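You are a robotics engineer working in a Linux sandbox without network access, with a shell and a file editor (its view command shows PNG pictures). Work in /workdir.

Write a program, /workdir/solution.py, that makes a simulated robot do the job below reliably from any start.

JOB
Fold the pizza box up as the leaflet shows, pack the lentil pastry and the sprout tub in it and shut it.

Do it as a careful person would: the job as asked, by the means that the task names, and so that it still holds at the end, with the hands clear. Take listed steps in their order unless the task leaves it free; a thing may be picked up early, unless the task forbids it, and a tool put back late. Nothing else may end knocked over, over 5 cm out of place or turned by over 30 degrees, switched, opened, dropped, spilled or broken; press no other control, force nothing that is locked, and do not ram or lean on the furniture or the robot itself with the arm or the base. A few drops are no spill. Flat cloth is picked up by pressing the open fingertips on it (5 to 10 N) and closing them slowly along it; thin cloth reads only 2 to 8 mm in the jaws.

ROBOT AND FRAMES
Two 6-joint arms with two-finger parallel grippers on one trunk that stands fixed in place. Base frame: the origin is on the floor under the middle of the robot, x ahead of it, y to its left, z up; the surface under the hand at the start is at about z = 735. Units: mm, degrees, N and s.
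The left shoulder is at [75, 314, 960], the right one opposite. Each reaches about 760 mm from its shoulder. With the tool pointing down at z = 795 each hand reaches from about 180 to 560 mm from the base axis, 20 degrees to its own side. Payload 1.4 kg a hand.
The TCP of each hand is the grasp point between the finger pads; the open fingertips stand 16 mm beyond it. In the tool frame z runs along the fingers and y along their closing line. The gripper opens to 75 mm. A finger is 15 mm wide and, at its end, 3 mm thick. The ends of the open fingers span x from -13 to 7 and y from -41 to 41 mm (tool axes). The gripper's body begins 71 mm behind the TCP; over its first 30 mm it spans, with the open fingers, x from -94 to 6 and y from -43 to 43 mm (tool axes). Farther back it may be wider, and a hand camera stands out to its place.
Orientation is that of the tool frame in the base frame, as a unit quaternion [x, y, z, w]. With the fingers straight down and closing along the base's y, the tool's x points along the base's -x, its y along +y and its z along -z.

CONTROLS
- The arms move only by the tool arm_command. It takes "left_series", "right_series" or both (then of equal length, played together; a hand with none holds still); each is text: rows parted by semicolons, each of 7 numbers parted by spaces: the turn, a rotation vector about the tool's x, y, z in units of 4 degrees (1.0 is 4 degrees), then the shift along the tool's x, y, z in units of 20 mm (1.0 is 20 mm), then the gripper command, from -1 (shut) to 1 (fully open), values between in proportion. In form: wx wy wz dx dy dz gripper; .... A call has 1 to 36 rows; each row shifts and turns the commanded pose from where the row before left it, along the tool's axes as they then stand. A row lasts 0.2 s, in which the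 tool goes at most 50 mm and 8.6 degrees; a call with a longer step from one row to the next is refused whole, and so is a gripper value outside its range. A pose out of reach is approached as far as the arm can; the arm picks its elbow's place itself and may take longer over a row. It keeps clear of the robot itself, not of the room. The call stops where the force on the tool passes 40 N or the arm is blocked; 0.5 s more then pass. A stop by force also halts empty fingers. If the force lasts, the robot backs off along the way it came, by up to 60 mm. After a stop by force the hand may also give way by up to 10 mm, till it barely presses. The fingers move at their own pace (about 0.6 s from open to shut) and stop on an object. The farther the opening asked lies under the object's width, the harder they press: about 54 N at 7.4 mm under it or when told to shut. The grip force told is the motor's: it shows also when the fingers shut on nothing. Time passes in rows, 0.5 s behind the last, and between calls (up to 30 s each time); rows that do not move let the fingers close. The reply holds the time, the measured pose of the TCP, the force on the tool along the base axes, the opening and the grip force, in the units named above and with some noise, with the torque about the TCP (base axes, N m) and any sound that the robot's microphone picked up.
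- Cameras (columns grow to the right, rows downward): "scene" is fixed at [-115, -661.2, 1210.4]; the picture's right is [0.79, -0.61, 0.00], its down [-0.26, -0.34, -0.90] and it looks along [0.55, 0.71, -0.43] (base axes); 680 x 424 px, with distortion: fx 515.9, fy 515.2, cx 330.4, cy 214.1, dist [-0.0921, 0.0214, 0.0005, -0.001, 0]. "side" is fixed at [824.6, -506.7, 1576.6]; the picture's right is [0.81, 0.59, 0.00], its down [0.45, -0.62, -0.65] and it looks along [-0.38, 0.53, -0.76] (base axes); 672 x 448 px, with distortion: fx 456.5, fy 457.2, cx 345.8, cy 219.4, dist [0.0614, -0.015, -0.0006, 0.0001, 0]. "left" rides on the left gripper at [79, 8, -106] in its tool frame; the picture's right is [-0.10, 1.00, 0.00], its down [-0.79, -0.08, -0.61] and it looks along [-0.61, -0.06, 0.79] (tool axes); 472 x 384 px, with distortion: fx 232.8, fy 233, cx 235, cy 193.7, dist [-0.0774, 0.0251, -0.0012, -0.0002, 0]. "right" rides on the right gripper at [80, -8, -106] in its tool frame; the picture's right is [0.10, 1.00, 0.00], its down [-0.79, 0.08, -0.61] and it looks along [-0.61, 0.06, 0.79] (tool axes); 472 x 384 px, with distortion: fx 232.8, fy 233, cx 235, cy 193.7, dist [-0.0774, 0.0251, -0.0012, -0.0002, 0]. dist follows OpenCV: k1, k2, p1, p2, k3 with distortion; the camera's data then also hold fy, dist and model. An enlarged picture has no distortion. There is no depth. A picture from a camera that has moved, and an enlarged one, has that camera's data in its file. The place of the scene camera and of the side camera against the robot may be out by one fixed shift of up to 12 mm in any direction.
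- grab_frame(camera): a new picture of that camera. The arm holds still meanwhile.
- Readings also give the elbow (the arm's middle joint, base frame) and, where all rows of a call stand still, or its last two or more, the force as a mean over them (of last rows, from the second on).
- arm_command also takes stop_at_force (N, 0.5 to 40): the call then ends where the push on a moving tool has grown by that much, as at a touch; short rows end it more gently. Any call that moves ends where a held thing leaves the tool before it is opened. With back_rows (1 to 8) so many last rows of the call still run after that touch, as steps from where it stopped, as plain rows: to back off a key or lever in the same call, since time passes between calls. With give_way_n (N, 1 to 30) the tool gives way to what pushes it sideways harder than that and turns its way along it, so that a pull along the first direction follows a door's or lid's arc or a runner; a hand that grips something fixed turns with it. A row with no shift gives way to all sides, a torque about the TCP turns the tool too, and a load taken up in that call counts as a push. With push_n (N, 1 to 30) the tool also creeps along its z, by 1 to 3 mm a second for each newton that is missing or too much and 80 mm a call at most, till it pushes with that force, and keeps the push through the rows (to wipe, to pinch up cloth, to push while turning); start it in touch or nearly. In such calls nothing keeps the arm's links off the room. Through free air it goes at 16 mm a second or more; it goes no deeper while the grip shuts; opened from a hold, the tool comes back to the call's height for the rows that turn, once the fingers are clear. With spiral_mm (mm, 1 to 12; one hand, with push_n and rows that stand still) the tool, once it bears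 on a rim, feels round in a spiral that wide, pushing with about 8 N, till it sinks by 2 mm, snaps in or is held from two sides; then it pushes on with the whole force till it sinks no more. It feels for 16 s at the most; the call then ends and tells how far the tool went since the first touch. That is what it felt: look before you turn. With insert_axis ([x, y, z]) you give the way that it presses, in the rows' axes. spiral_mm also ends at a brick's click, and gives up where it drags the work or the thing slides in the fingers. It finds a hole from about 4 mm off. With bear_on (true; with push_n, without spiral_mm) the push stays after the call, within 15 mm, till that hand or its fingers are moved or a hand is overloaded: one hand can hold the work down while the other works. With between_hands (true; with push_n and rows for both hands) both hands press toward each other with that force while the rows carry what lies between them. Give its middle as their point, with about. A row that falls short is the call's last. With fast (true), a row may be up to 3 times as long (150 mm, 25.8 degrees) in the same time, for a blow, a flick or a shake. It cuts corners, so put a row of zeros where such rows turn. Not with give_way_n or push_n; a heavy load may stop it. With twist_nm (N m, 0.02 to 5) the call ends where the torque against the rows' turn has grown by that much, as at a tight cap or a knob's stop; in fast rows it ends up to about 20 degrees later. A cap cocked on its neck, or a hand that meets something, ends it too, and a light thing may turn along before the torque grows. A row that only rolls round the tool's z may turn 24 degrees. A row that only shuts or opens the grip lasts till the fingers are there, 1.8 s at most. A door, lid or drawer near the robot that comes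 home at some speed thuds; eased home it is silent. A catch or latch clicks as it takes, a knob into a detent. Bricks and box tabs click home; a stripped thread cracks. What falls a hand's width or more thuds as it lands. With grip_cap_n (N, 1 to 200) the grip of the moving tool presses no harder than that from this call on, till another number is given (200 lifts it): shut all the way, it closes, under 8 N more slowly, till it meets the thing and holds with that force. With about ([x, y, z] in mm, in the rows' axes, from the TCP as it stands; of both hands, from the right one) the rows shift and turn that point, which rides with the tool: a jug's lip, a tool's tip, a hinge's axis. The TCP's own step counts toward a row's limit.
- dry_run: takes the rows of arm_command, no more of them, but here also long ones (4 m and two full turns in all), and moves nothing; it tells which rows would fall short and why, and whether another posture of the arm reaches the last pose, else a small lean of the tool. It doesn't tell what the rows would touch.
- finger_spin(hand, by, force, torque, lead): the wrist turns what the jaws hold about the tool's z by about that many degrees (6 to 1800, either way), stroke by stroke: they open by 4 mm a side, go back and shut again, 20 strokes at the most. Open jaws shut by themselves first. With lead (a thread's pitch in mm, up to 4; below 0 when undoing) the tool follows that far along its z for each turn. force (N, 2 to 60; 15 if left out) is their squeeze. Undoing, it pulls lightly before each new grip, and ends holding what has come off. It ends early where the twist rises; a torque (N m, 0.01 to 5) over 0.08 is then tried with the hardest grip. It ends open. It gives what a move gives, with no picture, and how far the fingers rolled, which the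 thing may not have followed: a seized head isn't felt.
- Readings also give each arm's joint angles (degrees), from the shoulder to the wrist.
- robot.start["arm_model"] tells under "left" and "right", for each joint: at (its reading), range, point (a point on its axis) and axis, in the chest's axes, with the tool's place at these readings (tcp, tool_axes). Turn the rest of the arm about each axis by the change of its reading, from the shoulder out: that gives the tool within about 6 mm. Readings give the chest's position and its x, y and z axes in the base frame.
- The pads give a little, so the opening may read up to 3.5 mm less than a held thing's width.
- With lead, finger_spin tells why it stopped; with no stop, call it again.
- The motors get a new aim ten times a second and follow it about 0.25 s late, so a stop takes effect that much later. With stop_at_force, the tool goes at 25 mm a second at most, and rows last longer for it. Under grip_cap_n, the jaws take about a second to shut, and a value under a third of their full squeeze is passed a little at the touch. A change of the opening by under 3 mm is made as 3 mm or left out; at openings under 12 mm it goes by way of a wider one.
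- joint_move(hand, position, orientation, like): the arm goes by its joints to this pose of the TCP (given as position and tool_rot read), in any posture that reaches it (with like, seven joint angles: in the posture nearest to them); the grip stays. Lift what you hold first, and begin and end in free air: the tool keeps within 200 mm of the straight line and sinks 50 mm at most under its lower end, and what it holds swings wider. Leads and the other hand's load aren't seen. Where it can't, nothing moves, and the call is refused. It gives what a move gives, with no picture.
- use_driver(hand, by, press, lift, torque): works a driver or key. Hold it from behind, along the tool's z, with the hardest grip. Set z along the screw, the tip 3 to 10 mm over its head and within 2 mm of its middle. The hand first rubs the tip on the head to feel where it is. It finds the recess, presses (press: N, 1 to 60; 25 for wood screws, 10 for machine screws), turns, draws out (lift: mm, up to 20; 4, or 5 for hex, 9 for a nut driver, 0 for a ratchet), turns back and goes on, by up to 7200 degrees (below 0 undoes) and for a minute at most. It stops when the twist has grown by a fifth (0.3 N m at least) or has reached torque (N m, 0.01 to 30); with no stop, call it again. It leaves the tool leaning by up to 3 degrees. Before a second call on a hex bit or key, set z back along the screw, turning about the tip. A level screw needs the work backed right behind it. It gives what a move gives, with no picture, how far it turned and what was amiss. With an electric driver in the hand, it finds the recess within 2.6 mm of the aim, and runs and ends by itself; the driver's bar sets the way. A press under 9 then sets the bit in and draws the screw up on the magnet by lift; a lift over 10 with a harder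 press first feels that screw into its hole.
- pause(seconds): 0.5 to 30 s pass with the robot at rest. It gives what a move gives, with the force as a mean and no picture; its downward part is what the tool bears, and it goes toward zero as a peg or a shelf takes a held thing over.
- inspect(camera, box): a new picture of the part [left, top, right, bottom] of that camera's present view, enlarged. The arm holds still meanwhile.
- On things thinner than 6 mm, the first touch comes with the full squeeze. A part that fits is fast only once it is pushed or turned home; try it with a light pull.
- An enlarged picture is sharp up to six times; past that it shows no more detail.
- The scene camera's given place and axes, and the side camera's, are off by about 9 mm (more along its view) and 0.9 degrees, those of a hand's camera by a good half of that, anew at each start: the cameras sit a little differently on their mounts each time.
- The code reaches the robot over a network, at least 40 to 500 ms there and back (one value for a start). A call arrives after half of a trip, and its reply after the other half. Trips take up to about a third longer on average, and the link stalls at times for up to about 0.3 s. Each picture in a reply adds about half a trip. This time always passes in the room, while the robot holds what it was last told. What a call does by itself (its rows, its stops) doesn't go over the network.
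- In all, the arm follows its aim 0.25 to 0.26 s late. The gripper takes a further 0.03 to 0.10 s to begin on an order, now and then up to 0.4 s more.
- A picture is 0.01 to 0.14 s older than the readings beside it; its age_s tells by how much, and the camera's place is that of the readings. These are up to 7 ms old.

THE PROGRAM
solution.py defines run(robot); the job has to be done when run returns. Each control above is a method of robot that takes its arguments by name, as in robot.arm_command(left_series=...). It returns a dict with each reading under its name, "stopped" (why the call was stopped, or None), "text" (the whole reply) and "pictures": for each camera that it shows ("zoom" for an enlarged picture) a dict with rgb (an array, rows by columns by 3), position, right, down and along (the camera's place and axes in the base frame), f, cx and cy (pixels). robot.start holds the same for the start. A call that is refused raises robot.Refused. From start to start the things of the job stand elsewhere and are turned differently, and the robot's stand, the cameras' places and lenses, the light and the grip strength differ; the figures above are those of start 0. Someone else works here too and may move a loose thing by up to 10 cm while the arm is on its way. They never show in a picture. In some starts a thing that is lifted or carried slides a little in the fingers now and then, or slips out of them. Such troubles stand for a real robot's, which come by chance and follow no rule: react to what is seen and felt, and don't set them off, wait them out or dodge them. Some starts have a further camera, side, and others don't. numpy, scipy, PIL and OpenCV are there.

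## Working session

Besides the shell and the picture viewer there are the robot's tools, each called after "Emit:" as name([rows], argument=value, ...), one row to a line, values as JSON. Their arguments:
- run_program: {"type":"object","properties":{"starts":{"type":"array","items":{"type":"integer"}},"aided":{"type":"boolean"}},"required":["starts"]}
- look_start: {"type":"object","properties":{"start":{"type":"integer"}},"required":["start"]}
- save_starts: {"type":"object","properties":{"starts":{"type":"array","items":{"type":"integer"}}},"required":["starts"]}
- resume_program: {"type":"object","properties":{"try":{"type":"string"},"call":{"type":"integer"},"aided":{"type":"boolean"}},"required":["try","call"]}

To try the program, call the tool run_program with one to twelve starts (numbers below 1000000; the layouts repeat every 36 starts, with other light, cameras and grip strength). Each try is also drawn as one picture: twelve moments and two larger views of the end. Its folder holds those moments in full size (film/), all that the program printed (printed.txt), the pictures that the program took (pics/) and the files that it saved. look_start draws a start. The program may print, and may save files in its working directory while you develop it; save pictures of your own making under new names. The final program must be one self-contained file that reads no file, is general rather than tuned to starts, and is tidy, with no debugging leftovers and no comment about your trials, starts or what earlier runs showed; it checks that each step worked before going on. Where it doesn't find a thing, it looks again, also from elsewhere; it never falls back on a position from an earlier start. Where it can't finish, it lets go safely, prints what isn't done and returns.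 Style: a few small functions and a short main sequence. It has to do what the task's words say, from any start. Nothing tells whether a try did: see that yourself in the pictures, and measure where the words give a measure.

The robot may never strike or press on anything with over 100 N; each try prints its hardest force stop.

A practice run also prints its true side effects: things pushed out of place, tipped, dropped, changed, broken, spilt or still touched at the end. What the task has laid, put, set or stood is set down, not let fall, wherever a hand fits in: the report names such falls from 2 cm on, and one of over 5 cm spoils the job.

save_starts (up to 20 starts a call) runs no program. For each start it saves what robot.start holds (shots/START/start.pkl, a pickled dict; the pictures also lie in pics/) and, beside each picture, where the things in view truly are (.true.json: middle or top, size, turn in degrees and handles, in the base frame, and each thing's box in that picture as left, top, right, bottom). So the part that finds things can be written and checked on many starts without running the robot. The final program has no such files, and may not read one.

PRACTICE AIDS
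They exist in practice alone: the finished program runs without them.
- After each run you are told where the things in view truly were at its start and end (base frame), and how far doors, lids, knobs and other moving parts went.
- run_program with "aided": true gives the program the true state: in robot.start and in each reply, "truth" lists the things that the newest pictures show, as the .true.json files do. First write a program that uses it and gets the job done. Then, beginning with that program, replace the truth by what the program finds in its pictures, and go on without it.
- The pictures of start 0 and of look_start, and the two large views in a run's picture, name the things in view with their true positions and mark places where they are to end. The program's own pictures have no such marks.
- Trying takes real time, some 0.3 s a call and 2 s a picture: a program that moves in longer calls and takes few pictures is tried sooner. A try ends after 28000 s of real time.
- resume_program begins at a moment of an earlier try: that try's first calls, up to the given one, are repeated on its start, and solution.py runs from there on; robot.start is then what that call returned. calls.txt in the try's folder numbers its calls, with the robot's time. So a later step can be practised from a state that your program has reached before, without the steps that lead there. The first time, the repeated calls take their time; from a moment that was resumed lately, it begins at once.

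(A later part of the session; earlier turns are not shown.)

View /workdir/dev/m.png

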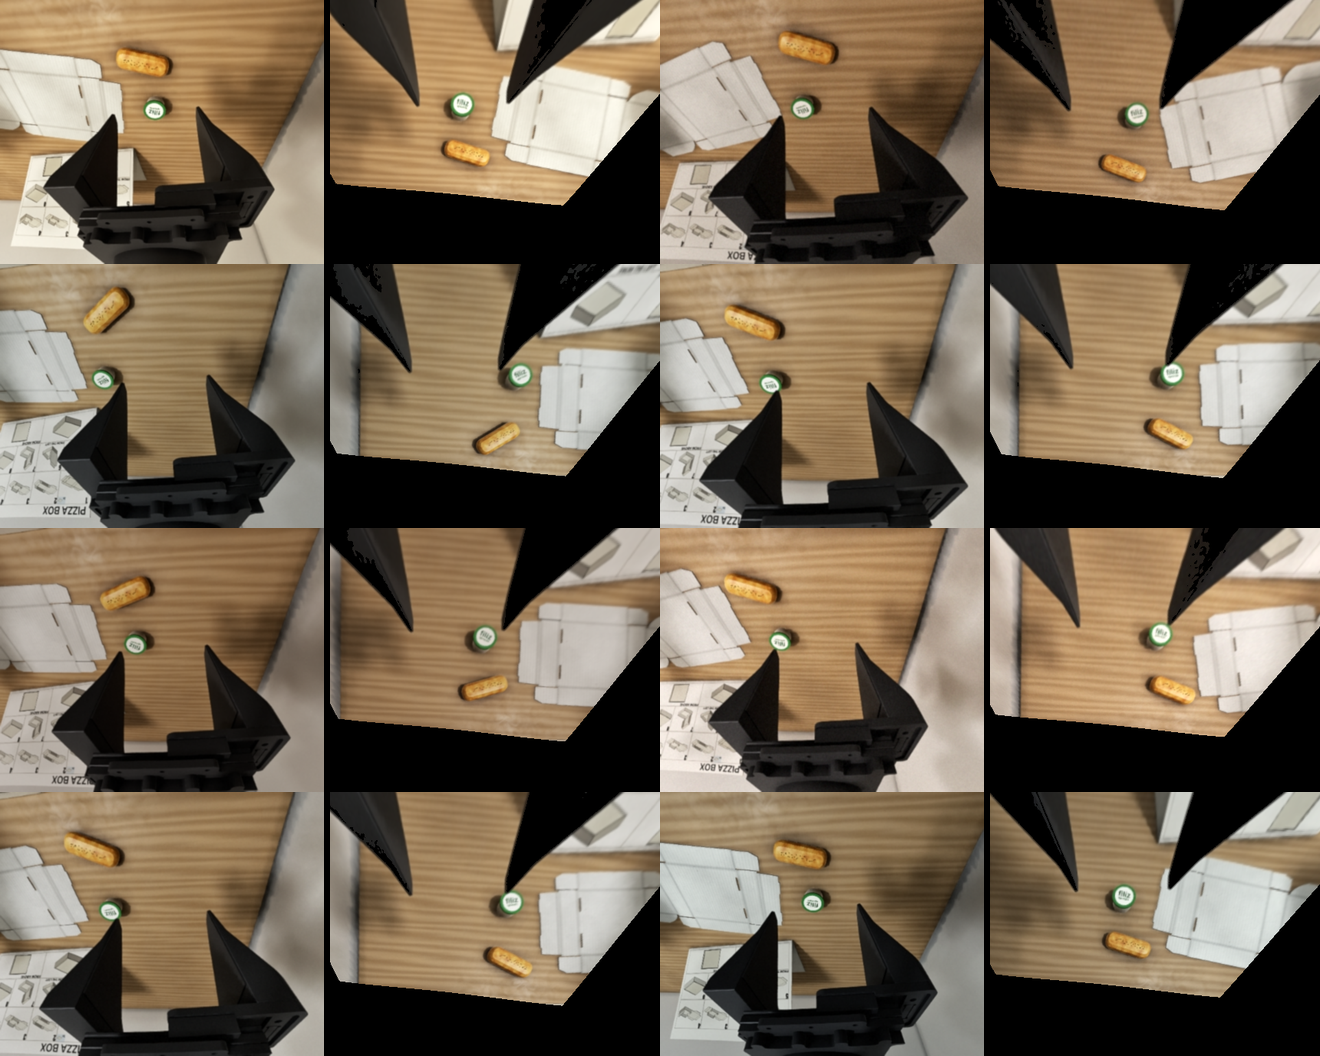

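Emit:
run_program(starts=[2600,2637,2674,2711,2748,2785,2822,2859,2896,2933,2970,3007])

```text
start 2600: the program ran to its end; ended at 1195 s after 750 calls; force stops 1, the hardest at 40 N; side effects: none; picture: runs/092_start2600/film.png
truly, at the start (base frame, mm): pizza box middle [459.0, -26.0, 736.0], turned 177.0 degrees; lentil pastry middle [419.0, 259.0, 749.0], turned -103.0 degrees; pizza box inside top [459.0, -28.0, 738.0], turned 177.0 degrees; sprout tub middle [550.0, 248.0, 752.0], turned -110.0 degrees; pizza box lid flap middle [439.0, -358.0, 736.0], turned to 0.0 degrees (shut 90.0, open 0.0); pizza box right front ear middle [356.0, 98.0, 736.0], turned to -0.0 degrees (shut 90.0, open 0.0); pizza box inner wall middle [470.0, 144.0, 736.0], turned to 0.0 degrees (shut 90.0, open 0.0); pizza box wall top middle [468.0, 117.0, 736.0], turned to -0.0 degrees (shut 90.0, open 0.0); pizza box front wall middle [466.0, 90.0, 736.0], turned to -0.0 degrees (shut 90.0, open 0.0); pizza box right lid wing middle [345.0, -249.0, 736.0], turned to 0.0 degrees (shut 90.0, open 0.0); pizza box lid middle [446.0, -252.0, 736.0], turned to 0.0 degrees (shut 90.0, open 0.0); pizza box right side middle [349.0, -19.0, 736.0], turned to 0.0 degrees (shut 90.0, open 0.0); pizza box left lid wing middle [546.0, -261.0, 736.0], turned to 0.0 degrees (shut 90.0, open 0.0); pizza box left front ear middle [577.0, 85.0, 736.0], turned to -0.0 degrees (shut 90.0, open 0.0); pizza box right back ear middle [342.0, -134.0, 736.0], turned to 0.0 degrees (shut 90.0, open 0.0); pizza box back wall middle [452.0, -141.0, 736.0], turned to -0.0 degrees (shut 90.0, open 0.0)
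truly, at the end (base frame, mm): pizza box middle [384.0, -47.0, 736.0], turned 180.0 degrees; lentil pastry middle [348.0, -47.0, 752.0], turned 89.0 degrees; pizza box inside top [384.0, -49.0, 738.0], turned 180.0 degrees; sprout tub middle [421.0, -32.0, 755.0], turned -148.0 degrees; pizza box wall top middle [384.0, 41.0, 785.0], turned to 85.9 degrees (shut 90.0, open 0.0); pizza box front wall middle [384.0, 45.0, 761.0], turned to 89.4 degrees (shut 90.0, open 0.0); pizza box inner wall middle [384.0, 38.0, 761.0], turned to 93.2 degrees (shut 90.0, open 0.0); pizza box right front ear middle [327.0, 41.0, 761.0], turned to 89.6 degrees (shut 90.0, open 0.0); pizza box lid flap middle [384.0, 33.0, 763.0], turned to 86.5 degrees (shut 90.0, open 0.0); pizza box back wall middle [384.0, -140.0, 761.0], turned to 87.4 degrees (shut 90.0, open 0.0); pizza box right back ear middle [324.0, -135.0, 761.0], turned to 89.5 degrees (shut 90.0, open 0.0); pizza box left front ear middle [442.0, 41.0, 761.0], turned to 89.6 degrees (shut 90.0, open 0.0); pizza box left back ear middle [444.0, -136.0, 761.0], turned to 89.5 degrees (shut 90.0, open 0.0); pizza box lid middle [384.0, -54.0, 784.0], turned to 93.2 degrees (shut 90.0, open 0.0); pizza box right lid wing middle [302.0, -51.0, 765.0], turned to 90.7 degrees (shut 90.0, open 0.0); pizza box right side middle [297.0, -47.0, 761.0], turned to 89.3 degrees (shut 90.0, open 0.0)
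truly, parts that move: pizza box lid flap turns from 90 (shut) to 0 (open) degrees: 0 at the start, -18.2 to 116.1 on the way, 86.5 at the end; pizza box right front ear turns from 90 (shut) to 0 (open) degrees: -0 at the start, -15.8 to 137.8 on the way, 89.6 at the end; pizza box inner wall turns from 90 (shut) to 0 (open) degrees: 0 at the start, -0.1 to 109.1 on the way, 93.2 at the end; pizza box wall top turns from 90 (shut) to 0 (open) degrees: -0 at the start, -0.3 to 98.3 on the way, 85.9 at the end; pizza box front wall turns from 90 (shut) to 0 (open) degrees: -0 at the start, -1.9 to 90.8 on the way, 89.4 at the end; pizza box right lid wing turns from 90 (shut) to 0 (open) degrees: 0 at the start, 0 to 158 on the way, 90.7 at the end; pizza box lid turns from 90 (shut) to 0 (open) degrees: 0 at the start, -1.1 to 93.2 on the way, 93.2 at the end; pizza box right side turns from 90 (shut) to 0 (open) degrees: 0 at the start, 0 to 141.8 on the way, 89.3 at the end

start 2637: the program ran to its end; ended at 1467 s after 801 calls; force stops 1, the hardest at 40 N; side effects: none; picture: runs/092_start2637/film.png
truly, at the start (base frame, mm): pizza box middle [395.0, -236.0, 736.0], turned -170.0 degrees; lentil pastry middle [271.0, 89.0, 749.0], turned -109.0 degrees; pizza box inside top [395.0, -238.0, 738.0], turned -170.0 degrees; sprout tub middle [446.0, 68.0, 752.0], turned -74.0 degrees; pizza box inner wall middle [366.0, -68.0, 736.0], turned to 0.0 degrees (shut 90.0, open 0.0); pizza box wall top middle [370.0, -95.0, 736.0], turned to -0.0 degrees (shut 90.0, open 0.0); pizza box right side middle [286.0, -255.0, 736.0], turned to 0.0 degrees (shut 90.0, open 0.0); pizza box right front ear middle [266.0, -139.0, 736.0],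 turned to -0.0 degrees (shut 90.0, open 0.0); pizza box front wall middle [375.0, -122.0, 736.0], turned to -0.0 degrees (shut 90.0, open 0.0); pizza box right back ear middle [306.0, -368.0, 736.0], turned to 0.0 degrees (shut 90.0, open 0.0); pizza box back wall middle [415.0, -350.0, 736.0], turned to -0.0 degrees (shut 90.0, open 0.0); pizza box left front ear middle [484.0, -101.0, 736.0], turned to -0.0 degrees (shut 90.0, open 0.0); pizza box left side middle [504.0, -217.0, 736.0], turned to 0.0 degrees (shut 90.0, open 0.0); pizza box left back ear middle [523.0, -331.0, 736.0], turned to 0.0 degrees (shut 90.0, open 0.0); pizza box right lid wing middle [335.0, -479.0, 736.0], turned to 0.0 degrees (shut 90.0, open 0.0); pizza box lid middle [433.0, -459.0, 736.0], turned to 0.0 degrees (shut 90.0, open 0.0)
truly, at the end (base frame, mm): pizza box middle [385.0, -46.0, 736.0], turned -179.0 degrees; lentil pastry middle [348.0, -49.0, 752.0], turned -89.0 degrees; pizza box inside top [385.0, -47.0, 738.0], turned -179.0 degrees; sprout tub middle [420.0, -30.0, 755.0], turned -89.0 degrees; pizza box wall top middle [382.0, 43.0, 785.0], turned to 86.3 degrees (shut 90.0, open 0.0); pizza box front wall middle [382.0, 46.0, 761.0], turned to 89.4 degrees (shut 90.0, open 0.0); pizza box inner wall middle [383.0, 39.0, 761.0], turned to 92.8 degrees (shut 90.0, open 0.0); pizza box lid flap middle [383.0, 35.0, 763.0], turned to 86.5 degrees (shut 90.0, open 0.0); pizza box right front ear middle [325.0, 41.0, 761.0], turned to 89.6 degrees (shut 90.0, open 0.0); pizza box back wall middle [387.0, -138.0, 761.0], turned to 87.4 degrees (shut 90.0, open 0.0); pizza box left front ear middle [440.0, 44.0, 761.0], turned to 89.6 degrees (shut 90.0, open 0.0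); pizza box right back ear middle [327.0, -136.0, 761.0], turned to 89.4 degrees (shut 90.0, open 0.0); pizza box left back ear middle [446.0, -133.0, 760.0], turned to 89.4 degrees (shut 90.0, open 0.0); pizza box lid middle [385.0, -53.0, 784.0], turned to 93.2 degrees (shut 90.0, open 0.0); pizza box right lid wing middle [303.0, -52.0, 765.0], turned to 90.6 degrees (shut 90.0, open 0.0); pizza box right side middle [298.0, -48.0, 761.0], turned to 89.3 degrees (shut 90.0, open 0.0)
truly, parts that move: pizza box inner wall turns from 90 (shut) to 0 (open) degrees: 0 at the start, 0 to 109.9 on the way, 92.8 at the end; pizza box wall top turns from 90 (shut) to 0 (open) degrees: -0 at the start, -0.3 to 98.3 on the way, 86.3 at the end; pizza box right side turns from 90 (shut) to 0 (open) degrees: 0 at the start, 0 to 143.3 on the way, 89.3 at the end; pizza box right front ear turns from 90 (shut) to 0 (open) degrees: -0 at the start, -19.9 to 137.6 on the way, 89.6 at the end; pizza box front wall turns from 90 (shut) to 0 (open) degrees: -0 at the start, -1 to 90.6 on the way, 89.4 at the end; pizza box right back ear turns from 90 (shut) to 0 (open) degrees: 0 at the start, -19.8 to 161.3 on the way, 89.4 at the end; pizza box back wall turns from 90 (shut) to 0 (open) degrees: -0 at the start, -2 to 90.5 on the way, 87.4 at the end; pizza box left front ear turns from 90 (shut) to 0 (open) degrees: -0 at the start, -56.4 to 137.8 on the way, 89.6 at the end

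start 2674: the program ran to its end; ended at 1449 s after 812 calls; force stops 1, the hardest at 44 N; side effects: none; picture: runs/092_start2674/film.png
truly, at the start (base frame, mm): pizza box middle [408.0, -42.0, 736.0], turned -171.0 degrees; lentil pastry middle [320.0, 252.0, 749.0], turned -65.0 degrees; pizza box inside top [409.0, -44.0, 738.0], turned -171.0 degrees; sprout tub middle [474.0, 246.0, 752.0], turned -121.0 degrees; pizza box right side middle [299.0, -60.0, 736.0], turned to 0.0 degrees (shut 90.0, open 0.0); pizza box right back ear middle [318.0, -174.0, 736.0], turned to 0.0 degrees (shut 90.0, open 0.0); pizza box back wall middle [427.0, -156.0, 736.0], turned to -0.0 degrees (shut 90.0, open 0.0); pizza box right front ear middle [280.0, 56.0, 736.0], turned to -0.0 degrees (shut 90.0, open 0.0); pizza box front wall middle [389.0, 72.0, 736.0], turned to -0.0 degrees (shut 90.0, open 0.0); pizza box right lid wing middle [347.0, -285.0, 736.0], turned to 0.0 degrees (shut 90.0, open 0.0); pizza box wall top middle [385.0, 99.0, 736.0], turned to -0.0 degrees (shut 90.0, open 0.0); pizza box inner wall middle [380.0, 126.0, 736.0], turned to 0.0 degrees (shut 90.0, open 0.0); pizza box left side middle [517.0, -24.0, 736.0], turned to 0.0 degrees (shut 90.0, open 0.0); pizza box lid middle [445.0, -265.0, 736.0], turned to 0.0 degrees (shut 90.0, open 0.0); pizza box left back ear middle [536.0, -138.0, 736.0], turned to 0.0 degrees (shut 90.0, open 0.0); pizza box left front ear middle [498.0, 92.0, 736.0], turned to -0.0 degrees (shut 90.0, open 0.0)
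truly, at the end (base frame, mm): pizza box middle [391.0, -39.0, 736.0], turned 179.0 degrees; lentil pastry middle [354.0, -44.0, 752.0], turned -91.0 degrees; pizza box inside top [391.0, -41.0, 738.0], turned 179.0 degrees; sprout tub middle [425.0, -24.0, 755.0], turned -156.0 degrees; pizza box wall top middle [393.0, 49.0, 785.0], turned to 86.5 degrees (shut 90.0, open 0.0); pizza box front wall middle [393.0, 52.0, 761.0], turned to 89.4 degrees (shut 90.0, open 0.0); pizza box right front ear middle [335.0, 50.0, 761.0], turned to 89.6 degrees (shut 90.0, open 0.0); pizza box inner wall middle [393.0, 45.0, 761.0], turned to 92.6 degrees (shut 90.0, open 0.0); pizza box lid flap middle [393.0, 41.0, 761.0], turned to 86.0 degrees (shut 90.0, open 0.0); pizza box back wall middle [389.0, -132.0, 761.0], turned to 87.4 degrees (shut 90.0, open 0.0); pizza box left front ear middle [450.0, 48.0, 761.0], turned to 89.6 degrees (shut 90.0, open 0.0); pizza box right back ear middle [330.0, -127.0, 761.0], turned to 89.6 degrees (shut 90.0, open 0.0); pizza box left back ear middle [449.0, -129.0, 761.0], turned to 89.4 degrees (shut 90.0, open 0.0); pizza box lid middle [391.0, -46.0, 783.0], turned to 93.7 degrees (shut 90.0, open 0.0); pizza box right lid wing middle [309.0, -42.0, 764.0], turned to 90.1 degrees (shut 90.0, open 0.0); pizza box right side middle [304.0, -38.0, 761.0], turned to 89.4 degrees (shut 90.0, open 0.0)
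truly, parts that move: pizza box right side turns from 90 (shut) to 0 (open) degrees: 0 at the start, 0 to 128 on the way, 89.4 at the end; pizza box right back ear turns from 90 (shut) to 0 (open) degrees: 0 at the start, -0.1 to 160.8 on the way, 89.6 at the end; pizza box back wall turns from 90 (shut) to 0 (open) degrees: -0 at the start, -2.4 to 90.5 on the way, 87.4 at the end; pizza box right front ear turns from 90 (shut) to 0 (open) degrees: -0 at the start, -0.1 to 138.6 on the way, 89.6 at the end; pizza box front wall turns from 90 (shut) to 0 (open) degrees: -0 at the start, -1.6 to 91.3 on the way, 89.4 at the end; pizza box right lid wing turns from 90 (shut) to 0 (open) degrees: 0 at the start, 0 to 157.1 on the way, 90.1 at the end; pizza box wall top turns from 90 (shut) to 0 (open) degrees: -0 at the start, -0.3 to 97.8 on the way, 86.5 at the end; pizza box inner wall turns from 90 (shut) to 0 (open) degrees: 0 at the start, 0 to 107.7 on the way, 92.6 at the end

start 2711: the program ran to its end; ended at 1286 s after 783 calls; force stops 1, the hardest at 40 N; side effects: none; picture: runs/092_start2711/film.png
truly, at the start (base frame, mm): pizza box middle [462.0, -93.0, 736.0], turned 175.0 degrees; lentil pastry middle [353.0, 211.0, 749.0], turned -105.0 degrees; pizza box inside top [461.0, -94.0, 738.0], turned 175.0 degrees; sprout tub middle [520.0, 181.0, 752.0], turned -64.0 degrees; pizza box lid flap middle [432.0, -424.0, 736.0], turned to 0.0 degrees (shut 90.0, open 0.0); pizza box right lid wing middle [341.0, -312.0, 736.0], turned to 0.0 degrees (shut 90.0, open 0.0); pizza box lid middle [442.0, -318.0, 736.0], turned to 0.0 degrees (shut 90.0, open 0.0); pizza box left lid wing middle [542.0, -330.0, 736.0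], turned to 0.0 degrees (shut 90.0, open 0.0); pizza box right back ear middle [341.0, -198.0, 736.0], turned to 0.0 degrees (shut 90.0, open 0.0); pizza box back wall middle [451.0, -208.0, 736.0], turned to -0.0 degrees (shut 90.0, open 0.0); pizza box left back ear middle [561.0, -217.0, 736.0], turned to 0.0 degrees (shut 90.0, open 0.0)
truly, at the end (base frame, mm): pizza box middle [381.0, -55.0, 736.0], turned -180.0 degrees; lentil pastry middle [344.0, -54.0, 752.0], turned 89.0 degrees; pizza box inside top [381.0, -57.0, 738.0], turned -180.0 degrees; sprout tub middle [417.0, -40.0, 755.0], turned -98.0 degrees; pizza box wall top middle [381.0, 33.0, 785.0], turned to 85.7 degrees (shut 90.0, open 0.0); pizza box front wall middle [381.0, 37.0, 761.0], turned to 89.4 degrees (shut 90.0, open 0.0); pizza box inner wall middle [381.0, 30.0, 761.0], turned to 93.5 degrees (shut 90.0, open 0.0); pizza box back wall middle [381.0, -148.0, 761.0], turned to 87.9 degrees (shut 90.0, open 0.0); pizza box right front ear middle [323.0, 33.0, 761.0], turned to 89.6 degrees (shut 90.0, open 0.0); pizza box right back ear middle [321.0, -143.0, 761.0], turned to 90.2 degrees (shut 90.0, open 0.0); pizza box lid flap middle [381.0, 25.0, 760.0], turned to 86.0 degrees (shut 90.0, open 0.0); pizza box left front ear middle [438.0, 33.0, 761.0], turned to 89.6 degrees (shut 90.0, open 0.0); pizza box left back ear middle [441.0, -144.0, 761.0], turned to 89.4 degrees (shut 90.0, open 0.0); pizza box lid middle [381.0, -62.0, 782.0], turned to 93.8 degrees (shut 90.0, open 0.0); pizza box right lid wing middle [299.0, -59.0, 763.0], turned to 89.8 degrees (shut 90.0, open 0.0); pizza box right side middle [294.0, -55.0, 761.0], turned to 89.5 degrees (shut 90.0, open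 0.0)
truly, parts that move: pizza box lid flap turns from 90 (shut) to 0 (open) degrees: 0 at the start, -14.7 to 113.6 on the way, 86 at the end; pizza box right lid wing turns from 90 (shut) to 0 (open) degrees: 0 at the start, 0 to 158.2 on the way, 89.8 at the end; pizza box lid turns from 90 (shut) to 0 (open) degrees: 0 at the start, -1.2 to 93.8 on the way, 93.8 at the end; pizza box left lid wing turns from 90 (shut) to 0 (open) degrees: 0 at the start, -0.1 to 157.8 on the way, 90.1 at the end; pizza box right back ear turns from 90 (shut) to 0 (open) degrees: 0 at the start, -22.3 to 160.7 on the way, 90.2 at the end; pizza box back wall turns from 90 (shut) to 0 (open) degrees: -0 at the start, -2.1 to 90.5 on the way, 87.9 at the end; pizza box left back ear turns from 90 (shut) to 0 (open) degrees: 0 at the start, -53.3 to 159.5 on the way, 89.4 at the end; pizza box right side turns from 90 (shut) to 0 (open) degrees: 0 at the start, 0 to 144.2 on the way, 89.5 at the end

start 2748: the program ran to its end; ended at 1335 s after 790 calls; force stops 0; side effects: none; picture: runs/092_start2748/film.png
truly, at the start (base frame, mm): pizza box middle [501.0, -88.0, 736.0], turned -168.0 degrees; lentil pastry middle [429.0, 225.0, 749.0], turned -66.0 degrees; pizza box inside top [501.0, -90.0, 738.0], turned -168.0 degrees; sprout tub middle [601.0, 161.0, 752.0], turned -95.0 degrees; pizza box right side middle [393.0, -110.0, 736.0], turned to 0.0 degrees (shut 90.0, open 0.0); pizza box right back ear middle [416.0, -223.0, 736.0], turned to 0.0 degrees (shut 90.0, open 0.0); pizza box right front ear middle [369.0, 5.0, 736.0], turned to -0.0 degrees (shut 90.0, open 0.0); pizza box back wall middle [524.0, -201.0, 736.0], turned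 to -0.0 degrees (shut 90.0, open 0.0); pizza box front wall middle [478.0, 25.0, 736.0], turned to -0.0 degrees (shut 90.0, open 0.0); pizza box right lid wing middle [449.0, -333.0, 736.0], turned to 0.0 degrees (shut 90.0, open 0.0); pizza box wall top middle [472.0, 52.0, 736.0], turned to -0.0 degrees (shut 90.0, open 0.0); pizza box inner wall middle [467.0, 79.0, 736.0], turned to 0.0 degrees (shut 90.0, open 0.0); pizza box lid middle [547.0, -310.0, 736.0], turned to 0.0 degrees (shut 90.0, open 0.0); pizza box left side middle [610.0, -66.0, 736.0], turned to 0.0 degrees (shut 90.0, open 0.0); pizza box left back ear middle [633.0, -179.0, 736.0], turned to 0.0 degrees (shut 90.0, open 0.0); pizza box left front ear middle [586.0, 49.0, 736.0], turned to -0.0 degrees (shut 90.0, open 0.0)
truly, at the end (base frame, mm): pizza box middle [380.0, -45.0, 736.0], turned 180.0 degrees; lentil pastry middle [343.0, -50.0, 752.0], turned -88.0 degrees; pizza box inside top [380.0, -47.0, 738.0], turned 180.0 degrees; sprout tub middle [416.0, -31.0, 755.0], turned -125.0 degrees; pizza box wall top middle [381.0, 44.0, 785.0], turned to 87.3 degrees (shut 90.0, open 0.0); pizza box front wall middle [381.0, 47.0, 761.0], turned to 89.4 degrees (shut 90.0, open 0.0); pizza box inner wall middle [381.0, 40.0, 761.0], turned to 91.8 degrees (shut 90.0, open 0.0); pizza box right front ear middle [323.0, 44.0, 761.0], turned to 89.6 degrees (shut 90.0, open 0.0); pizza box lid flap middle [380.0, 35.0, 762.0], turned to 86.1 degrees (shut 90.0, open 0.0); pizza box back wall middle [380.0, -138.0, 761.0], turned to 87.4 degrees (shut 90.0, open 0.0); pizza box left front ear middle [438.0, 43.0, 761.0], turned to 89.6 degrees (shut 90.0, open 0.0); pizza box right back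 ear middle [320.0, -133.0, 761.0], turned to 89.5 degrees (shut 90.0, open 0.0); pizza box left back ear middle [439.0, -134.0, 761.0], turned to 89.4 degrees (shut 90.0, open 0.0); pizza box lid middle [380.0, -52.0, 783.0], turned to 93.6 degrees (shut 90.0, open 0.0); pizza box right lid wing middle [298.0, -49.0, 764.0], turned to 90.4 degrees (shut 90.0, open 0.0); pizza box right side middle [293.0, -45.0, 761.0], turned to 89.4 degrees (shut 90.0, open 0.0)
truly, parts that move: pizza box right side turns from 90 (shut) to 0 (open) degrees: 0 at the start, 0 to 142.1 on the way, 89.4 at the end; pizza box right back ear turns from 90 (shut) to 0 (open) degrees: 0 at the start, -16.6 to 161 on the way, 89.5 at the end; pizza box right front ear turns from 90 (shut) to 0 (open) degrees: -0 at the start, -16.6 to 137.6 on the way, 89.6 at the end; pizza box back wall turns from 90 (shut) to 0 (open) degrees: -0 at the start, -3.3 to 90.5 on the way, 87.4 at the end; pizza box front wall turns from 90 (shut) to 0 (open) degrees: -0 at the start, -0.3 to 90.8 on the way, 89.4 at the end; pizza box right lid wing turns from 90 (shut) to 0 (open) degrees: 0 at the start, 0 to 157.6 on the way, 90.4 at the end; pizza box wall top turns from 90 (shut) to 0 (open) degrees: -0 at the start, -0.3 to 98.5 on the way, 87.3 at the end; pizza box inner wall turns from 90 (shut) to 0 (open) degrees: 0 at the start, 0 to 108.3 on the way, 91.8 at the end

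start 2785: the program ran to its end; ended at 1817 s after 870 calls; force stops 0; side effects: lentil pie broken; picture: runs/092_start2785/film.png
truly, at the start (base frame, mm): pizza box middle [473.0, -244.0, 736.0], turned 174.0 degrees; lentil pastry middle [352.0, 35.0, 749.0], turned -63.0 degrees; pizza box inside top [473.0, -246.0, 738.0], turned 174.0 degrees; sprout tub middle [543.0, 70.0, 752.0], turned -60.0 degrees; pizza box right back ear middle [351.0, -347.0, 736.0], turned to 0.0 degrees (shut 90.0, open 0.0); pizza box right side middle [363.0, -233.0, 736.0], turned to 0.0 degrees (shut 90.0, open 0.0); pizza box back wall middle [461.0, -359.0, 736.0], turned to -0.0 degrees (shut 90.0, open 0.0); pizza box right lid wing middle [349.0, -462.0, 736.0], turned to 0.0 degrees (shut 90.0, open 0.0); pizza box lid middle [450.0, -469.0, 736.0], turned to 0.0 degrees (shut 90.0, open 0.0); pizza box left back ear middle [571.0, -370.0, 736.0], turned to 0.0 degrees (shut 90.0, open 0.0); pizza box right front ear middle [375.0, -116.0, 736.0], turned to -0.0 degrees (shut 90.0, open 0.0); pizza box left side middle [583.0, -256.0, 736.0], turned to 0.0 degrees (shut 90.0, open 0.0); pizza box front wall middle [485.0, -129.0, 736.0], turned to -0.0 degrees (shut 90.0, open 0.0); pizza box wall top middle [488.0, -102.0, 736.0], turned to -0.0 degrees (shut 90.0, open 0.0); pizza box left lid wing middle [549.0, -483.0, 736.0], turned to 0.0 degrees (shut 90.0, open 0.0); pizza box inner wall middle [491.0, -75.0, 736.0], turned to 0.0 degrees (shut 90.0, open 0.0)
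truly, at the end (base frame, mm): pizza box middle [380.0, -51.0, 736.0], turned 180.0 degrees; lentil pastry middle [365.0, 239.0, 750.0], turned -88.0 degrees; pizza box inside top [380.0, -53.0, 738.0], turned 180.0 degrees; sprout tub middle [544.0, 215.0, 752.0], turned -46.0 degrees; pizza box lid flap middle [379.0, -317.0, 887.0], turned to 64.2 degrees (shut 90.0, open 0.0); pizza box right lid wing middle [298.0, -242.0, 834.0], turned to 90.6 degrees (shut 90.0, open 0.0); pizza box lid middle [379.0, -251.0, 817.0], turned to -0.3 degrees (shut 90.0, open 0.0); pizza box left lid wing middle [461.0, -243.0, 834.0], turned to 90.3 degrees (shut 90.0, open 0.0); pizza box wall top middle [381.0, 38.0, 785.0], turned to 87.4 degrees (shut 90.0, open 0.0); pizza box front wall middle [381.0, 41.0, 761.0], turned to 89.4 degrees (shut 90.0, open 0.0); pizza box right front ear middle [323.0, 38.0, 761.0], turned to 89.6 degrees (shut 90.0, open 0.0); pizza box inner wall middle [381.0, 34.0, 761.0], turned to 91.7 degrees (shut 90.0, open 0.0); pizza box left front ear middle [438.0, 37.0, 761.0], turned to 89.6 degrees (shut 90.0, open 0.0); pizza box back wall middle [380.0, -162.0, 751.0], turned to 36.7 degrees (shut 90.0, open 0.0); pizza box right back ear middle [320.0, -139.0, 761.0], turned to 90.0 degrees (shut 90.0, open 0.0); pizza box right side middle [294.0, -51.0, 761.0], turned to 89.7 degrees (shut 90.0, open 0.0)
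truly, parts that move: pizza box right back ear turns from 90 (shut) to 0 (open) degrees: 0 at the start, -37.8 to 160.3 on the way, 90 at the end; pizza box right side turns from 90 (shut) to 0 (open) degrees: 0 at the start, 0 to 149.1 on the way, 89.7 at the end; pizza box back wall turns from 90 (shut) to 0 (open) degrees: -0 at the start, -1.9 to 90.5 on the way, 36.7 at the end; pizza box right lid wing turns from 90 (shut) to 0 (open) degrees: 0 at the start, 0 to 158.8 on the way, 90.6 at the end; pizza box lid turns from 90 (shut) to 0 (open) degrees: 0 at the start, -2.2 to 13.7 on the way, -0.3 at the end; pizza box left back ear turns from 90 (shut) to 0 (open) degrees: 0 at the start, -43.2 to 159.5 on the way, 90.3 at the end; pizza box right front ear turns from 90 (shut) to 0 (open) degrees: -0 at the start, -37.9 to 138 on the way, 89.6 at the end; pizza box left side turns from 90 (shut) to 0 (open) degrees: 0 at the start, 0 to 150.4 on the way, 89.8 at the end

start 2822: the program ran to its end; ended at 1285 s after 714 calls; force stops 0; side effects: none; picture: runs/092_start2822/film.png
truly, at the start (base frame, mm): pizza box middle [383.0, -71.0, 736.0], turned -167.0 degrees; lentil pastry middle [280.0, 239.0, 749.0], turned -62.0 degrees; pizza box inside top [383.0, -72.0, 738.0], turned -167.0 degrees; sprout tub middle [401.0, 179.0, 752.0], turned -101.0 degrees; pizza box right side middle [275.0, -96.0, 736.0], turned to 0.0 degrees (shut 90.0, open 0.0); pizza box right front ear middle [248.0, 18.0, 736.0], turned to -0.0 degrees (shut 90.0, open 0.0); pizza box front wall middle [356.0, 42.0, 736.0], turned to -0.0 degrees (shut 90.0, open 0.0); pizza box wall top middle [350.0, 69.0, 736.0], turned to -0.0 degrees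 (shut 90.0, open 0.0); pizza box right back ear middle [301.0, -208.0, 736.0], turned to 0.0 degrees (shut 90.0, open 0.0); pizza box inner wall middle [344.0, 95.0, 736.0], turned to 0.0 degrees (shut 90.0, open 0.0); pizza box back wall middle [409.0, -183.0, 736.0], turned to -0.0 degrees (shut 90.0, open 0.0); pizza box left side middle [490.0, -45.0, 736.0], turned to 0.0 degrees (shut 90.0, open 0.0); pizza box left front ear middle [463.0, 69.0, 736.0], turned to -0.0 degrees (shut 90.0, open 0.0); pizza box left back ear middle [516.0, -157.0, 736.0], turned to 0.0 degrees (shut 90.0, open 0.0); pizza box right lid wing middle [337.0, -317.0, 736.0], turned to 0.0 degrees (shut 90.0, open 0.0); pizza box lid middle [434.0, -291.0, 736.0], turned to 0.0 degrees (shut 90.0, open 0.0)
truly, at the end (base frame, mm): pizza box middle [384.0, -52.0, 736.0], turned 180.0 degrees; lentil pastry middle [348.0, -55.0, 752.0], turned -91.0 degrees; pizza box inside top [384.0, -54.0, 738.0], turned 180.0 degrees; sprout tub middle [418.0, -38.0, 755.0], turned -126.0 degrees; pizza box wall top middle [384.0, 36.0, 785.0], turned to 86.7 degrees (shut 90.0, open 0.0); pizza box front wall middle [384.0, 40.0, 761.0], turned to 89.4 degrees (shut 90.0, open 0.0); pizza box inner wall middle [384.0, 33.0, 761.0], turned to 92.5 degrees (shut 90.0, open 0.0); pizza box right front ear middle [327.0, 37.0, 761.0], turned to 89.6 degrees (shut 90.0, open 0.0); pizza box lid flap middle [384.0, 28.0, 761.0], turned to 86.2 degrees (shut 90.0, open 0.0); pizza box back wall middle [383.0, -145.0, 761.0], turned to 87.6 degrees (shut 90.0, open 0.0); pizza box left front ear middle [442.0, 36.0, 761.0], turned to 89.6 degrees (shut 90.0, open 0.0); pizza box right back ear middle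 [323.0, -140.0, 761.0], turned to 89.8 degrees (shut 90.0, open 0.0); pizza box left back ear middle [443.0, -141.0, 761.0], turned to 89.4 degrees (shut 90.0, open 0.0); pizza box lid middle [384.0, -59.0, 783.0], turned to 93.6 degrees (shut 90.0, open 0.0); pizza box right lid wing middle [302.0, -56.0, 764.0], turned to 90.6 degrees (shut 90.0, open 0.0); pizza box right side middle [297.0, -51.0, 761.0], turned to 89.4 degrees (shut 90.0, open 0.0)
truly, parts that move: pizza box right side turns from 90 (shut) to 0 (open) degrees: 0 at the start, 0 to 139.9 on the way, 89.4 at the end; pizza box right front ear turns from 90 (shut) to 0 (open) degrees: -0 at the start, -11.2 to 137.9 on the way, 89.6 at the end; pizza box front wall turns from 90 (shut) to 0 (open) degrees: -0 at the start, -3.9 to 91.1 on the way, 89.4 at the end; pizza box wall top turns from 90 (shut) to 0 (open) degrees: -0 at the start, -0 to 98.7 on the way, 86.7 at the end; pizza box right back ear turns from 90 (shut) to 0 (open) degrees: 0 at the start, -11.1 to 161 on the way, 89.8 at the end; pizza box inner wall turns from 90 (shut) to 0 (open) degrees: 0 at the start, -0.1 to 108.6 on the way, 92.5 at the end; pizza box back wall turns from 90 (shut) to 0 (open) degrees: -0 at the start, -1.9 to 90.5 on the way, 87.6 at the end; pizza box left side turns from 90 (shut) to 0 (open) degrees: 0 at the start, 0 to 151.1 on the way, 89.4 at the end

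start 2859: the program ran to its end; ended at 1319 s after 709 calls; force stops 0; side effects: none; picture: runs/092_start2859/film.png
truly, at the start (base frame, mm): pizza box middle [456.0, -83.0, 736.0], turned 172.0 degrees; lentil pastry middle [394.0, 227.0, 749.0], turned -107.0 degrees; pizza box inside top [456.0, -85.0, 738.0], turned 172.0 degrees; sprout tub middle [535.0, 170.0, 752.0], turned -112.0 degrees; pizza box right side middle [347.0, -67.0, 736.0], turned to 0.0 degrees (shut 90.0, open 0.0); pizza box right back ear middle [330.0, -181.0, 736.0], turned to 0.0 degrees (shut 90.0, open 0.0); pizza box right front ear middle [364.0, 49.0, 736.0], turned to -0.0 degrees (shut 90.0, open 0.0); pizza box back wall middle [440.0, -198.0, 736.0], turned to -0.0 degrees (shut 90.0, open 0.0); pizza box front wall middle [473.0, 31.0, 736.0], turned to -0.0 degrees (shut 90.0, open 0.0); pizza box right lid wing middle [324.0, -296.0, 736.0], turned to 0.0 degrees (shut 90.0, open 0.0); pizza box wall top middle [477.0, 59.0, 736.0], turned to -0.0 degrees (shut 90.0, open 0.0); pizza box lid middle [424.0, -307.0, 736.0], turned to 0.0 degrees (shut 90.0, open 0.0); pizza box inner wall middle [481.0, 85.0, 736.0], turned to 0.0 degrees (shut 90.0, open 0.0); pizza box left side middle [566.0, -99.0, 736.0], turned to 0.0 degrees (shut 90.0, open 0.0); pizza box left back ear middle [549.0, -213.0, 736.0], turned to 0.0 degrees (shut 90.0, open 0.0); pizza box left front ear middle [583.0, 17.0, 736.0], turned to -0.0 degrees (shut 90.0, open 0.0)
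truly, at the end (base frame, mm): pizza box middle [379.0, -46.0, 736.0], turned -179.0 degrees; lentil pastry middle [342.0, -46.0, 752.0], turned 91.0 degrees; pizza box inside top [379.0, -48.0, 738.0], turned -179.0 degrees; sprout tub middle [416.0, -33.0, 755.0], turned -141.0 degrees; pizza box wall top middle [378.0, 42.0, 785.0], turned to 86.2 degrees (shut 90.0, open 0.0); pizza box front wall middle [378.0, 46.0, 761.0], turned to 89.4 degrees (shut 90.0, open 0.0); pizza box inner wall middle [378.0, 38.0, 761.0], turned to 92.9 degrees (shut 90.0, open 0.0); pizza box right front ear middle [320.0, 41.0, 761.0], turned to 89.6 degrees (shut 90.0, open 0.0); pizza box lid flap middle [378.0, 34.0, 762.0], turned to 86.9 degrees (shut 90.0, open 0.0); pizza box back wall middle [381.0, -139.0, 761.0], turned to 88.1 degrees (shut 90.0, open 0.0); pizza box right back ear middle [321.0, -135.0, 761.0], turned to 90.2 degrees (shut 90.0, open 0.0); pizza box left front ear middle [436.0, 43.0, 761.0], turned to 89.6 degrees (shut 90.0, open 0.0); pizza box left back ear middle [440.0, -133.0, 761.0], turned to 90.2 degrees (shut 90.0, open 0.0); pizza box lid middle [379.0, -53.0, 783.0], turned to 92.9 degrees (shut 90.0, open 0.0); pizza box right lid wing middle [298.0, -51.0, 764.0], turned to 90.7 degrees (shut 90.0, open 0.0); pizza box right side middle [293.0, -48.0, 761.0], turned to 89.3 degrees (shut 90.0, open 0.0)
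truly, parts that move: pizza box right side turns from 90 (shut) to 0 (open) degrees: 0 at the start, 0 to 142.7 on the way, 89.3 at the end; pizza box right back ear turns from 90 (shut) to 0 (open) degrees: 0 at the start, -18.2 to 160.4 on the way, 90.2 at the end; pizza box right front ear turns from 90 (shut) to 0 (open) degrees: -0 at the start, -18.3 to 137.8 on the way, 89.6 at the end; pizza box back wall turns from 90 (shut) to 0 (open) degrees: -0 at the start, -2.4 to 90.5 on the way, 88.1 at the end; pizza box front wall turns from 90 (shut) to 0 (open) degrees: -0 at the start, -1.6 to 90.8 on the way, 89.4 at the end; pizza box right lid wing turns from 90 (shut) to 0 (open) degrees: 0 at the start, 0 to 159.7 on the way, 90.7 at the end; pizza box wall top turns from 90 (shut) to 0 (open) degrees: -0 at the start, -0.1 to 98.5 on the way, 86.2 at the end; pizza box lid turns from 90 (shut) to 0 (open) degrees: 0 at the start, -1.2 to 92.9 on the way, 92.9 at the end

start 2896: the program ran to its end; ended at 1325 s after 651 calls; force stops 0; side effects: none; picture: runs/092_start2896/film.png
truly, at the start (base frame, mm): pizza box middle [442.0, -81.0, 736.0], turned -169.0 degrees; lentil pastry middle [351.0, 235.0, 749.0], turned -74.0 degrees; pizza box inside top [443.0, -83.0, 738.0], turned -169.0 degrees; sprout tub middle [500.0, 196.0, 752.0], turned -95.0 degrees; pizza box right lid wing middle [389.0, -326.0, 736.0], turned to 0.0 degrees (shut 90.0, open 0.0); pizza box lid flap middle [507.0, -407.0, 736.0], turned to 0.0 degrees (shut 90.0, open 0.0); pizza box right back ear middle [357.0, -216.0, 736.0], turned to 0.0 degrees (shut 90.0, open 0.0); pizza box lid middle [487.0, -303.0, 736.0], turned to 0.0 degrees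 (shut 90.0, open 0.0); pizza box back wall middle [465.0, -195.0, 736.0], turned to -0.0 degrees (shut 90.0, open 0.0); pizza box right side middle [334.0, -103.0, 736.0], turned to 0.0 degrees (shut 90.0, open 0.0); pizza box left lid wing middle [586.0, -287.0, 736.0], turned to 0.0 degrees (shut 90.0, open 0.0)
truly, at the end (base frame, mm): pizza box middle [382.0, -43.0, 736.0], turned 179.0 degrees; lentil pastry middle [346.0, -46.0, 752.0], turned -91.0 degrees; pizza box inside top [382.0, -44.0, 738.0], turned 179.0 degrees; sprout tub middle [420.0, -28.0, 755.0], turned -126.0 degrees; pizza box wall top middle [383.0, 46.0, 785.0], turned to 86.0 degrees (shut 90.0, open 0.0); pizza box front wall middle [383.0, 49.0, 761.0], turned to 89.4 degrees (shut 90.0, open 0.0); pizza box right front ear middle [325.0, 47.0, 761.0], turned to 89.6 degrees (shut 90.0, open 0.0); pizza box inner wall middle [383.0, 42.0, 761.0], turned to 93.2 degrees (shut 90.0, open 0.0); pizza box lid flap middle [383.0, 38.0, 763.0], turned to 86.4 degrees (shut 90.0, open 0.0); pizza box left front ear middle [440.0, 45.0, 761.0], turned to 89.6 degrees (shut 90.0, open 0.0); pizza box back wall middle [380.0, -135.0, 761.0], turned to 87.4 degrees (shut 90.0, open 0.0); pizza box right back ear middle [321.0, -130.0, 761.0], turned to 89.4 degrees (shut 90.0, open 0.0); pizza box left back ear middle [440.0, -132.0, 761.0], turned to 89.4 degrees (shut 90.0, open 0.0); pizza box lid middle [381.0, -50.0, 783.0], turned to 93.3 degrees (shut 90.0, open 0.0); pizza box right lid wing middle [300.0, -46.0, 765.0], turned to 90.4 degrees (shut 90.0, open 0.0); pizza box right side middle [295.0, -41.0, 761.0], turned to 89.3 degrees (shut 90.0, open 0.0)
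truly, parts that move: pizza box right lid wing turns from 90 (shut) to 0 (open) degrees: 0 at the start, 0 to 159.3 on the way, 90.4 at the end; pizza box lid flap turns from 90 (shut) to 0 (open) degrees: 0 at the start, -17.7 to 116 on the way, 86.4 at the end; pizza box right back ear turns from 90 (shut) to 0 (open) degrees: 0 at the start, -12.7 to 160.9 on the way, 89.4 at the end; pizza box lid turns from 90 (shut) to 0 (open) degrees: 0 at the start, -4.1 to 93.3 on the way, 93.3 at the end; pizza box back wall turns from 90 (shut) to 0 (open) degrees: -0 at the start, -1.5 to 90.5 on the way, 87.4 at the end; pizza box right side turns from 90 (shut) to 0 (open) degrees: 0 at the start, 0 to 140.6 on the way, 89.3 at the end; pizza box left lid wing turns from 90 (shut) to 0 (open) degrees: 0 at the start, 0 to 156.9 on the way, 90.1 at the end; pizza box left back ear turns from 90 (shut) to 0 (open) degrees: 0 at the start, -6 to 156.3 on the way, 89.4 at the end

start 2933: the program ran to its end; ended at 1385 s after 813 calls; force stops 1, the hardest at 40 N; side effects: none; picture: runs/092_start2933/film.png
truly, at the start (base frame, mm): pizza box middle [444.0, -94.0, 736.0], turned -168.0 degrees; lentil pastry middle [324.0, 207.0, 749.0], turned -111.0 degrees; pizza box inside top [444.0, -96.0, 738.0], turned -168.0 degrees; sprout tub middle [452.0, 177.0, 752.0], turned -75.0 degrees; pizza box right back ear middle [359.0, -229.0, 736.0], turned to 0.0 degrees (shut 90.0, open 0.0); pizza box right side middle [335.0, -117.0, 736.0], turned to 0.0 degrees (shut 90.0, open 0.0); pizza box back wall middle [467.0, -208.0, 736.0], turned to -0.0 degrees (shut 90.0, open 0.0); pizza box right lid wing middle [392.0, -339.0, 736.0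], turned to 0.0 degrees (shut 90.0, open 0.0); pizza box right front ear middle [312.0, -2.0, 736.0], turned to -0.0 degrees (shut 90.0, open 0.0); pizza box lid middle [490.0, -316.0, 736.0], turned to 0.0 degrees (shut 90.0, open 0.0); pizza box inner wall middle [409.0, 72.0, 736.0], turned to 0.0 degrees (shut 90.0, open 0.0); pizza box front wall middle [420.0, 19.0, 736.0], turned to -0.0 degrees (shut 90.0, open 0.0); pizza box wall top middle [415.0, 46.0, 736.0], turned to -0.0 degrees (shut 90.0, open 0.0); pizza box left back ear middle [575.0, -185.0, 736.0], turned to 0.0 degrees (shut 90.0, open 0.0); pizza box left side middle [552.0, -72.0, 736.0], turned to 0.0 degrees (shut 90.0, open 0.0); pizza box left lid wing middle [589.0, -299.0, 736.0], turned to 0.0 degrees (shut 90.0, open 0.0)
truly, at the end (base frame, mm): pizza box middle [383.0, -55.0, 736.0], turned 180.0 degrees; lentil pastry middle [347.0, -55.0, 752.0], turned 90.0 degrees; pizza box inside top [383.0, -57.0, 738.0], turned 180.0 degrees; sprout tub middle [419.0, -39.0, 755.0], turned -103.0 degrees; pizza box wall top middle [383.0, 33.0, 785.0], turned to 87.2 degrees (shut 90.0, open 0.0); pizza box front wall middle [383.0, 37.0, 761.0], turned to 89.4 degrees (shut 90.0, open 0.0); pizza box inner wall middle [383.0, 29.0, 761.0], turned to 91.9 degrees (shut 90.0, open 0.0); pizza box right front ear middle [326.0, 33.0, 761.0], turned to 89.6 degrees (shut 90.0, open 0.0); pizza box lid flap middle [383.0, 25.0, 762.0], turned to 86.1 degrees (shut 90.0, open 0.0); pizza box back wall middle [383.0, -148.0, 761.0], turned to 87.4 degrees (shut 90.0, open 0.0); pizza box right back ear middle [323.0, -144.0, 761.0], turned to 89.4 degrees (shut 90.0, open 0.0); pizza box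 left front ear middle [441.0, 33.0, 761.0], turned to 89.6 degrees (shut 90.0, open 0.0); pizza box left back ear middle [442.0, -144.0, 761.0], turned to 89.4 degrees (shut 90.0, open 0.0); pizza box lid middle [383.0, -62.0, 783.0], turned to 93.6 degrees (shut 90.0, open 0.0); pizza box right lid wing middle [301.0, -59.0, 764.0], turned to 90.5 degrees (shut 90.0, open 0.0); pizza box right side middle [296.0, -55.0, 761.0], turned to 89.8 degrees (shut 90.0, open 0.0)
truly, parts that move: pizza box right back ear turns from 90 (shut) to 0 (open) degrees: 0 at the start, -29.8 to 160.9 on the way, 89.4 at the end; pizza box right side turns from 90 (shut) to 0 (open) degrees: 0 at the start, 0 to 148.8 on the way, 89.8 at the end; pizza box back wall turns from 90 (shut) to 0 (open) degrees: -0 at the start, -3.1 to 90.5 on the way, 87.4 at the end; pizza box right lid wing turns from 90 (shut) to 0 (open) degrees: 0 at the start, 0 to 159.3 on the way, 90.5 at the end; pizza box right front ear turns from 90 (shut) to 0 (open) degrees: -0 at the start, -29.2 to 137.6 on the way, 89.6 at the end; pizza box lid turns from 90 (shut) to 0 (open) degrees: 0 at the start, -2.1 to 93.6 on the way, 93.6 at the end; pizza box inner wall turns from 90 (shut) to 0 (open) degrees: 0 at the start, -0.1 to 110.9 on the way, 91.9 at the end; pizza box front wall turns from 90 (shut) to 0 (open) degrees: -0 at the start, -3.6 to 90.7 on the way, 89.4 at the end

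start 2970: the program ran to its end; ended at 1164 s after 765 calls; force stops 0; side effects: none; picture: runs/092_start2970/film.png
truly, at the start (base frame, mm): pizza box middle [476.0, -174.0, 736.0], turned -171.0 degrees; lentil pastry middle [404.0, 85.0, 749.0], turned -74.0 degrees; pizza box inside top [477.0, -175.0, 738.0], turned -171.0 degrees; sprout tub middle [531.0, 89.0, 752.0], turned -86.0 degrees; pizza box right side middle [367.0, -191.0, 736.0], turned to 0.0 degrees (shut 90.0, open 0.0); pizza box inner wall middle [449.0, -6.0, 736.0], turned to 0.0 degrees (shut 90.0, open 0.0); pizza box right front ear middle [348.0, -75.0, 736.0], turned to -0.0 degrees (shut 90.0, open 0.0); pizza box wall top middle [453.0, -32.0, 736.0], turned to -0.0 degrees (shut 90.0, open 0.0); pizza box right back ear middle [386.0, -305.0, 736.0], turned to 0.0 degrees (shut 90.0, open 0.0); pizza box front wall middle [458.0, -59.0, 736.0], turned to -0.0 degrees (shut 90.0, open 0.0); pizza box back wall middle [495.0, -288.0, 736.0], turned to -0.0 degrees (shut 90.0, open 0.0); pizza box right lid wing middle [414.0, -416.0, 736.0], turned to 0.0 degrees (shut 90.0, open 0.0); pizza box left front ear middle [567.0, -40.0, 736.0], turned to -0.0 degrees (shut 90.0, open 0.0); pizza box lid middle [513.0, -397.0, 736.0], turned to 0.0 degrees (shut 90.0, open 0.0); pizza box left side middle [585.0, -156.0, 736.0], turned to 0.0 degrees (shut 90.0, open 0.0); pizza box left back ear middle [604.0, -270.0, 736.0], turned to 0.0 degrees (shut 90.0, open 0.0)
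truly, at the end (base frame, mm): pizza box middle [383.0, -47.0, 736.0], turned -179.0 degrees; lentil pastry middle [345.0, -51.0, 752.0], turned -87.0 degrees; pizza box inside top [383.0, -49.0, 738.0], turned -179.0 degrees; sprout tub middle [418.0, -29.0, 755.0], turned -107.0 degrees; pizza box wall top middle [382.0, 42.0, 785.0], turned to 87.2 degrees (shut 90.0, open 0.0); pizza box front wall middle [381.0, 45.0, 761.0], turned to 89.4 degrees (shut 90.0, open 0.0); pizza box inner wall middle [382.0, 38.0, 761.0], turned to 92.0 degrees (shut 90.0, open 0.0); pizza box right front ear middle [324.0, 41.0, 761.0], turned to 89.6 degrees (shut 90.0, open 0.0); pizza box lid flap middle [382.0, 33.0, 762.0], turned to 86.2 degrees (shut 90.0, open 0.0); pizza box left front ear middle [439.0, 42.0, 761.0], turned to 89.6 degrees (shut 90.0, open 0.0); pizza box back wall middle [384.0, -140.0, 761.0], turned to 87.4 degrees (shut 90.0, open 0.0); pizza box right back ear middle [324.0, -136.0, 761.0], turned to 89.4 degrees (shut 90.0, open 0.0); pizza box left back ear middle [443.0, -135.0, 761.0], turned to 89.4 degrees (shut 90.0, open 0.0); pizza box lid middle [383.0, -54.0, 783.0], turned to 93.5 degrees (shut 90.0, open 0.0); pizza box right lid wing middle [301.0, -52.0, 764.0], turned to 91.3 degrees (shut 90.0, open 0.0); pizza box right side middle [296.0, -48.0, 761.0], turned to 89.5 degrees (shut 90.0, open 0.0)
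truly, parts that move: pizza box right side turns from 90 (shut) to 0 (open) degrees: 0 at the start, 0 to 149.4 on the way, 89.5 at the end; pizza box inner wall turns from 90 (shut) to 0 (open) degrees: 0 at the start, 0 to 109.8 on the way, 92 at the end; pizza box right front ear turns from 90 (shut) to 0 (open) degrees: -0 at the start, -39.3 to 137.5 on the way, 89.6 at the end; pizza box wall top turns from 90 (shut) to 0 (open) degrees: -0 at the start, -0.3 to 98.5 on the way, 87.2 at the end; pizza box right back ear turns from 90 (shut) to 0 (open) degrees: 0 at the start, -39.2 to 161.3 on the way, 89.4 at the end; pizza box front wall turns from 90 (shut) to 0 (open) degrees: -0 at the start, -0.3 to 90.8 on the way, 89.4 at the end; pizza box back wall turns from 90 (shut) to 0 (open) degrees: -0 at the start, -2.1 to 90.5 on the way, 87.4 at the end; pizza box right lid wing turns from 90 (shut) to 0 (open) degrees: 0 at the start, 0 to 157.9 on the way, 91.3 at the end

start 3007: the program ran to its end; ended at 1449 s after 805 calls; force stops 0; side effects: none; picture: runs/092_start3007/film.png
truly, at the start (base frame, mm): pizza box middle [367.0, -239.0, 736.0], turned -179.0 degrees; lentil pastry middle [269.0, 35.0, 749.0], turned -101.0 degrees; pizza box inside top [367.0, -241.0, 738.0], turned -179.0 degrees; sprout tub middle [400.0, 64.0, 752.0], turned -114.0 degrees; pizza box right side middle [256.0, -242.0, 736.0], turned to 0.0 degrees (shut 90.0, open 0.0); pizza box right back ear middle [259.0, -357.0, 736.0], turned to 0.0 degrees (shut 90.0, open 0.0); pizza box inner wall middle [362.0, -69.0, 736.0], turned to 0.0 degrees (shut 90.0, open 0.0); pizza box right front ear middle [253.0, -124.0, 736.0], turned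 to -0.0 degrees (shut 90.0, open 0.0); pizza box back wall middle [369.0, -355.0, 736.0], turned to -0.0 degrees (shut 90.0, open 0.0); pizza box wall top middle [363.0, -96.0, 736.0], turned to -0.0 degrees (shut 90.0, open 0.0); pizza box front wall middle [364.0, -123.0, 736.0], turned to -0.0 degrees (shut 90.0, open 0.0); pizza box left side middle [477.0, -236.0, 736.0], turned to 0.0 degrees (shut 90.0, open 0.0); pizza box left back ear middle [480.0, -351.0, 736.0], turned to 0.0 degrees (shut 90.0, open 0.0); pizza box right lid wing middle [272.0, -471.0, 736.0], turned to 0.0 degrees (shut 90.0, open 0.0); pizza box lid middle [372.0, -465.0, 736.0], turned to 0.0 degrees (shut 90.0, open 0.0); pizza box left front ear middle [474.0, -119.0, 736.0], turned to -0.0 degrees (shut 90.0, open 0.0)
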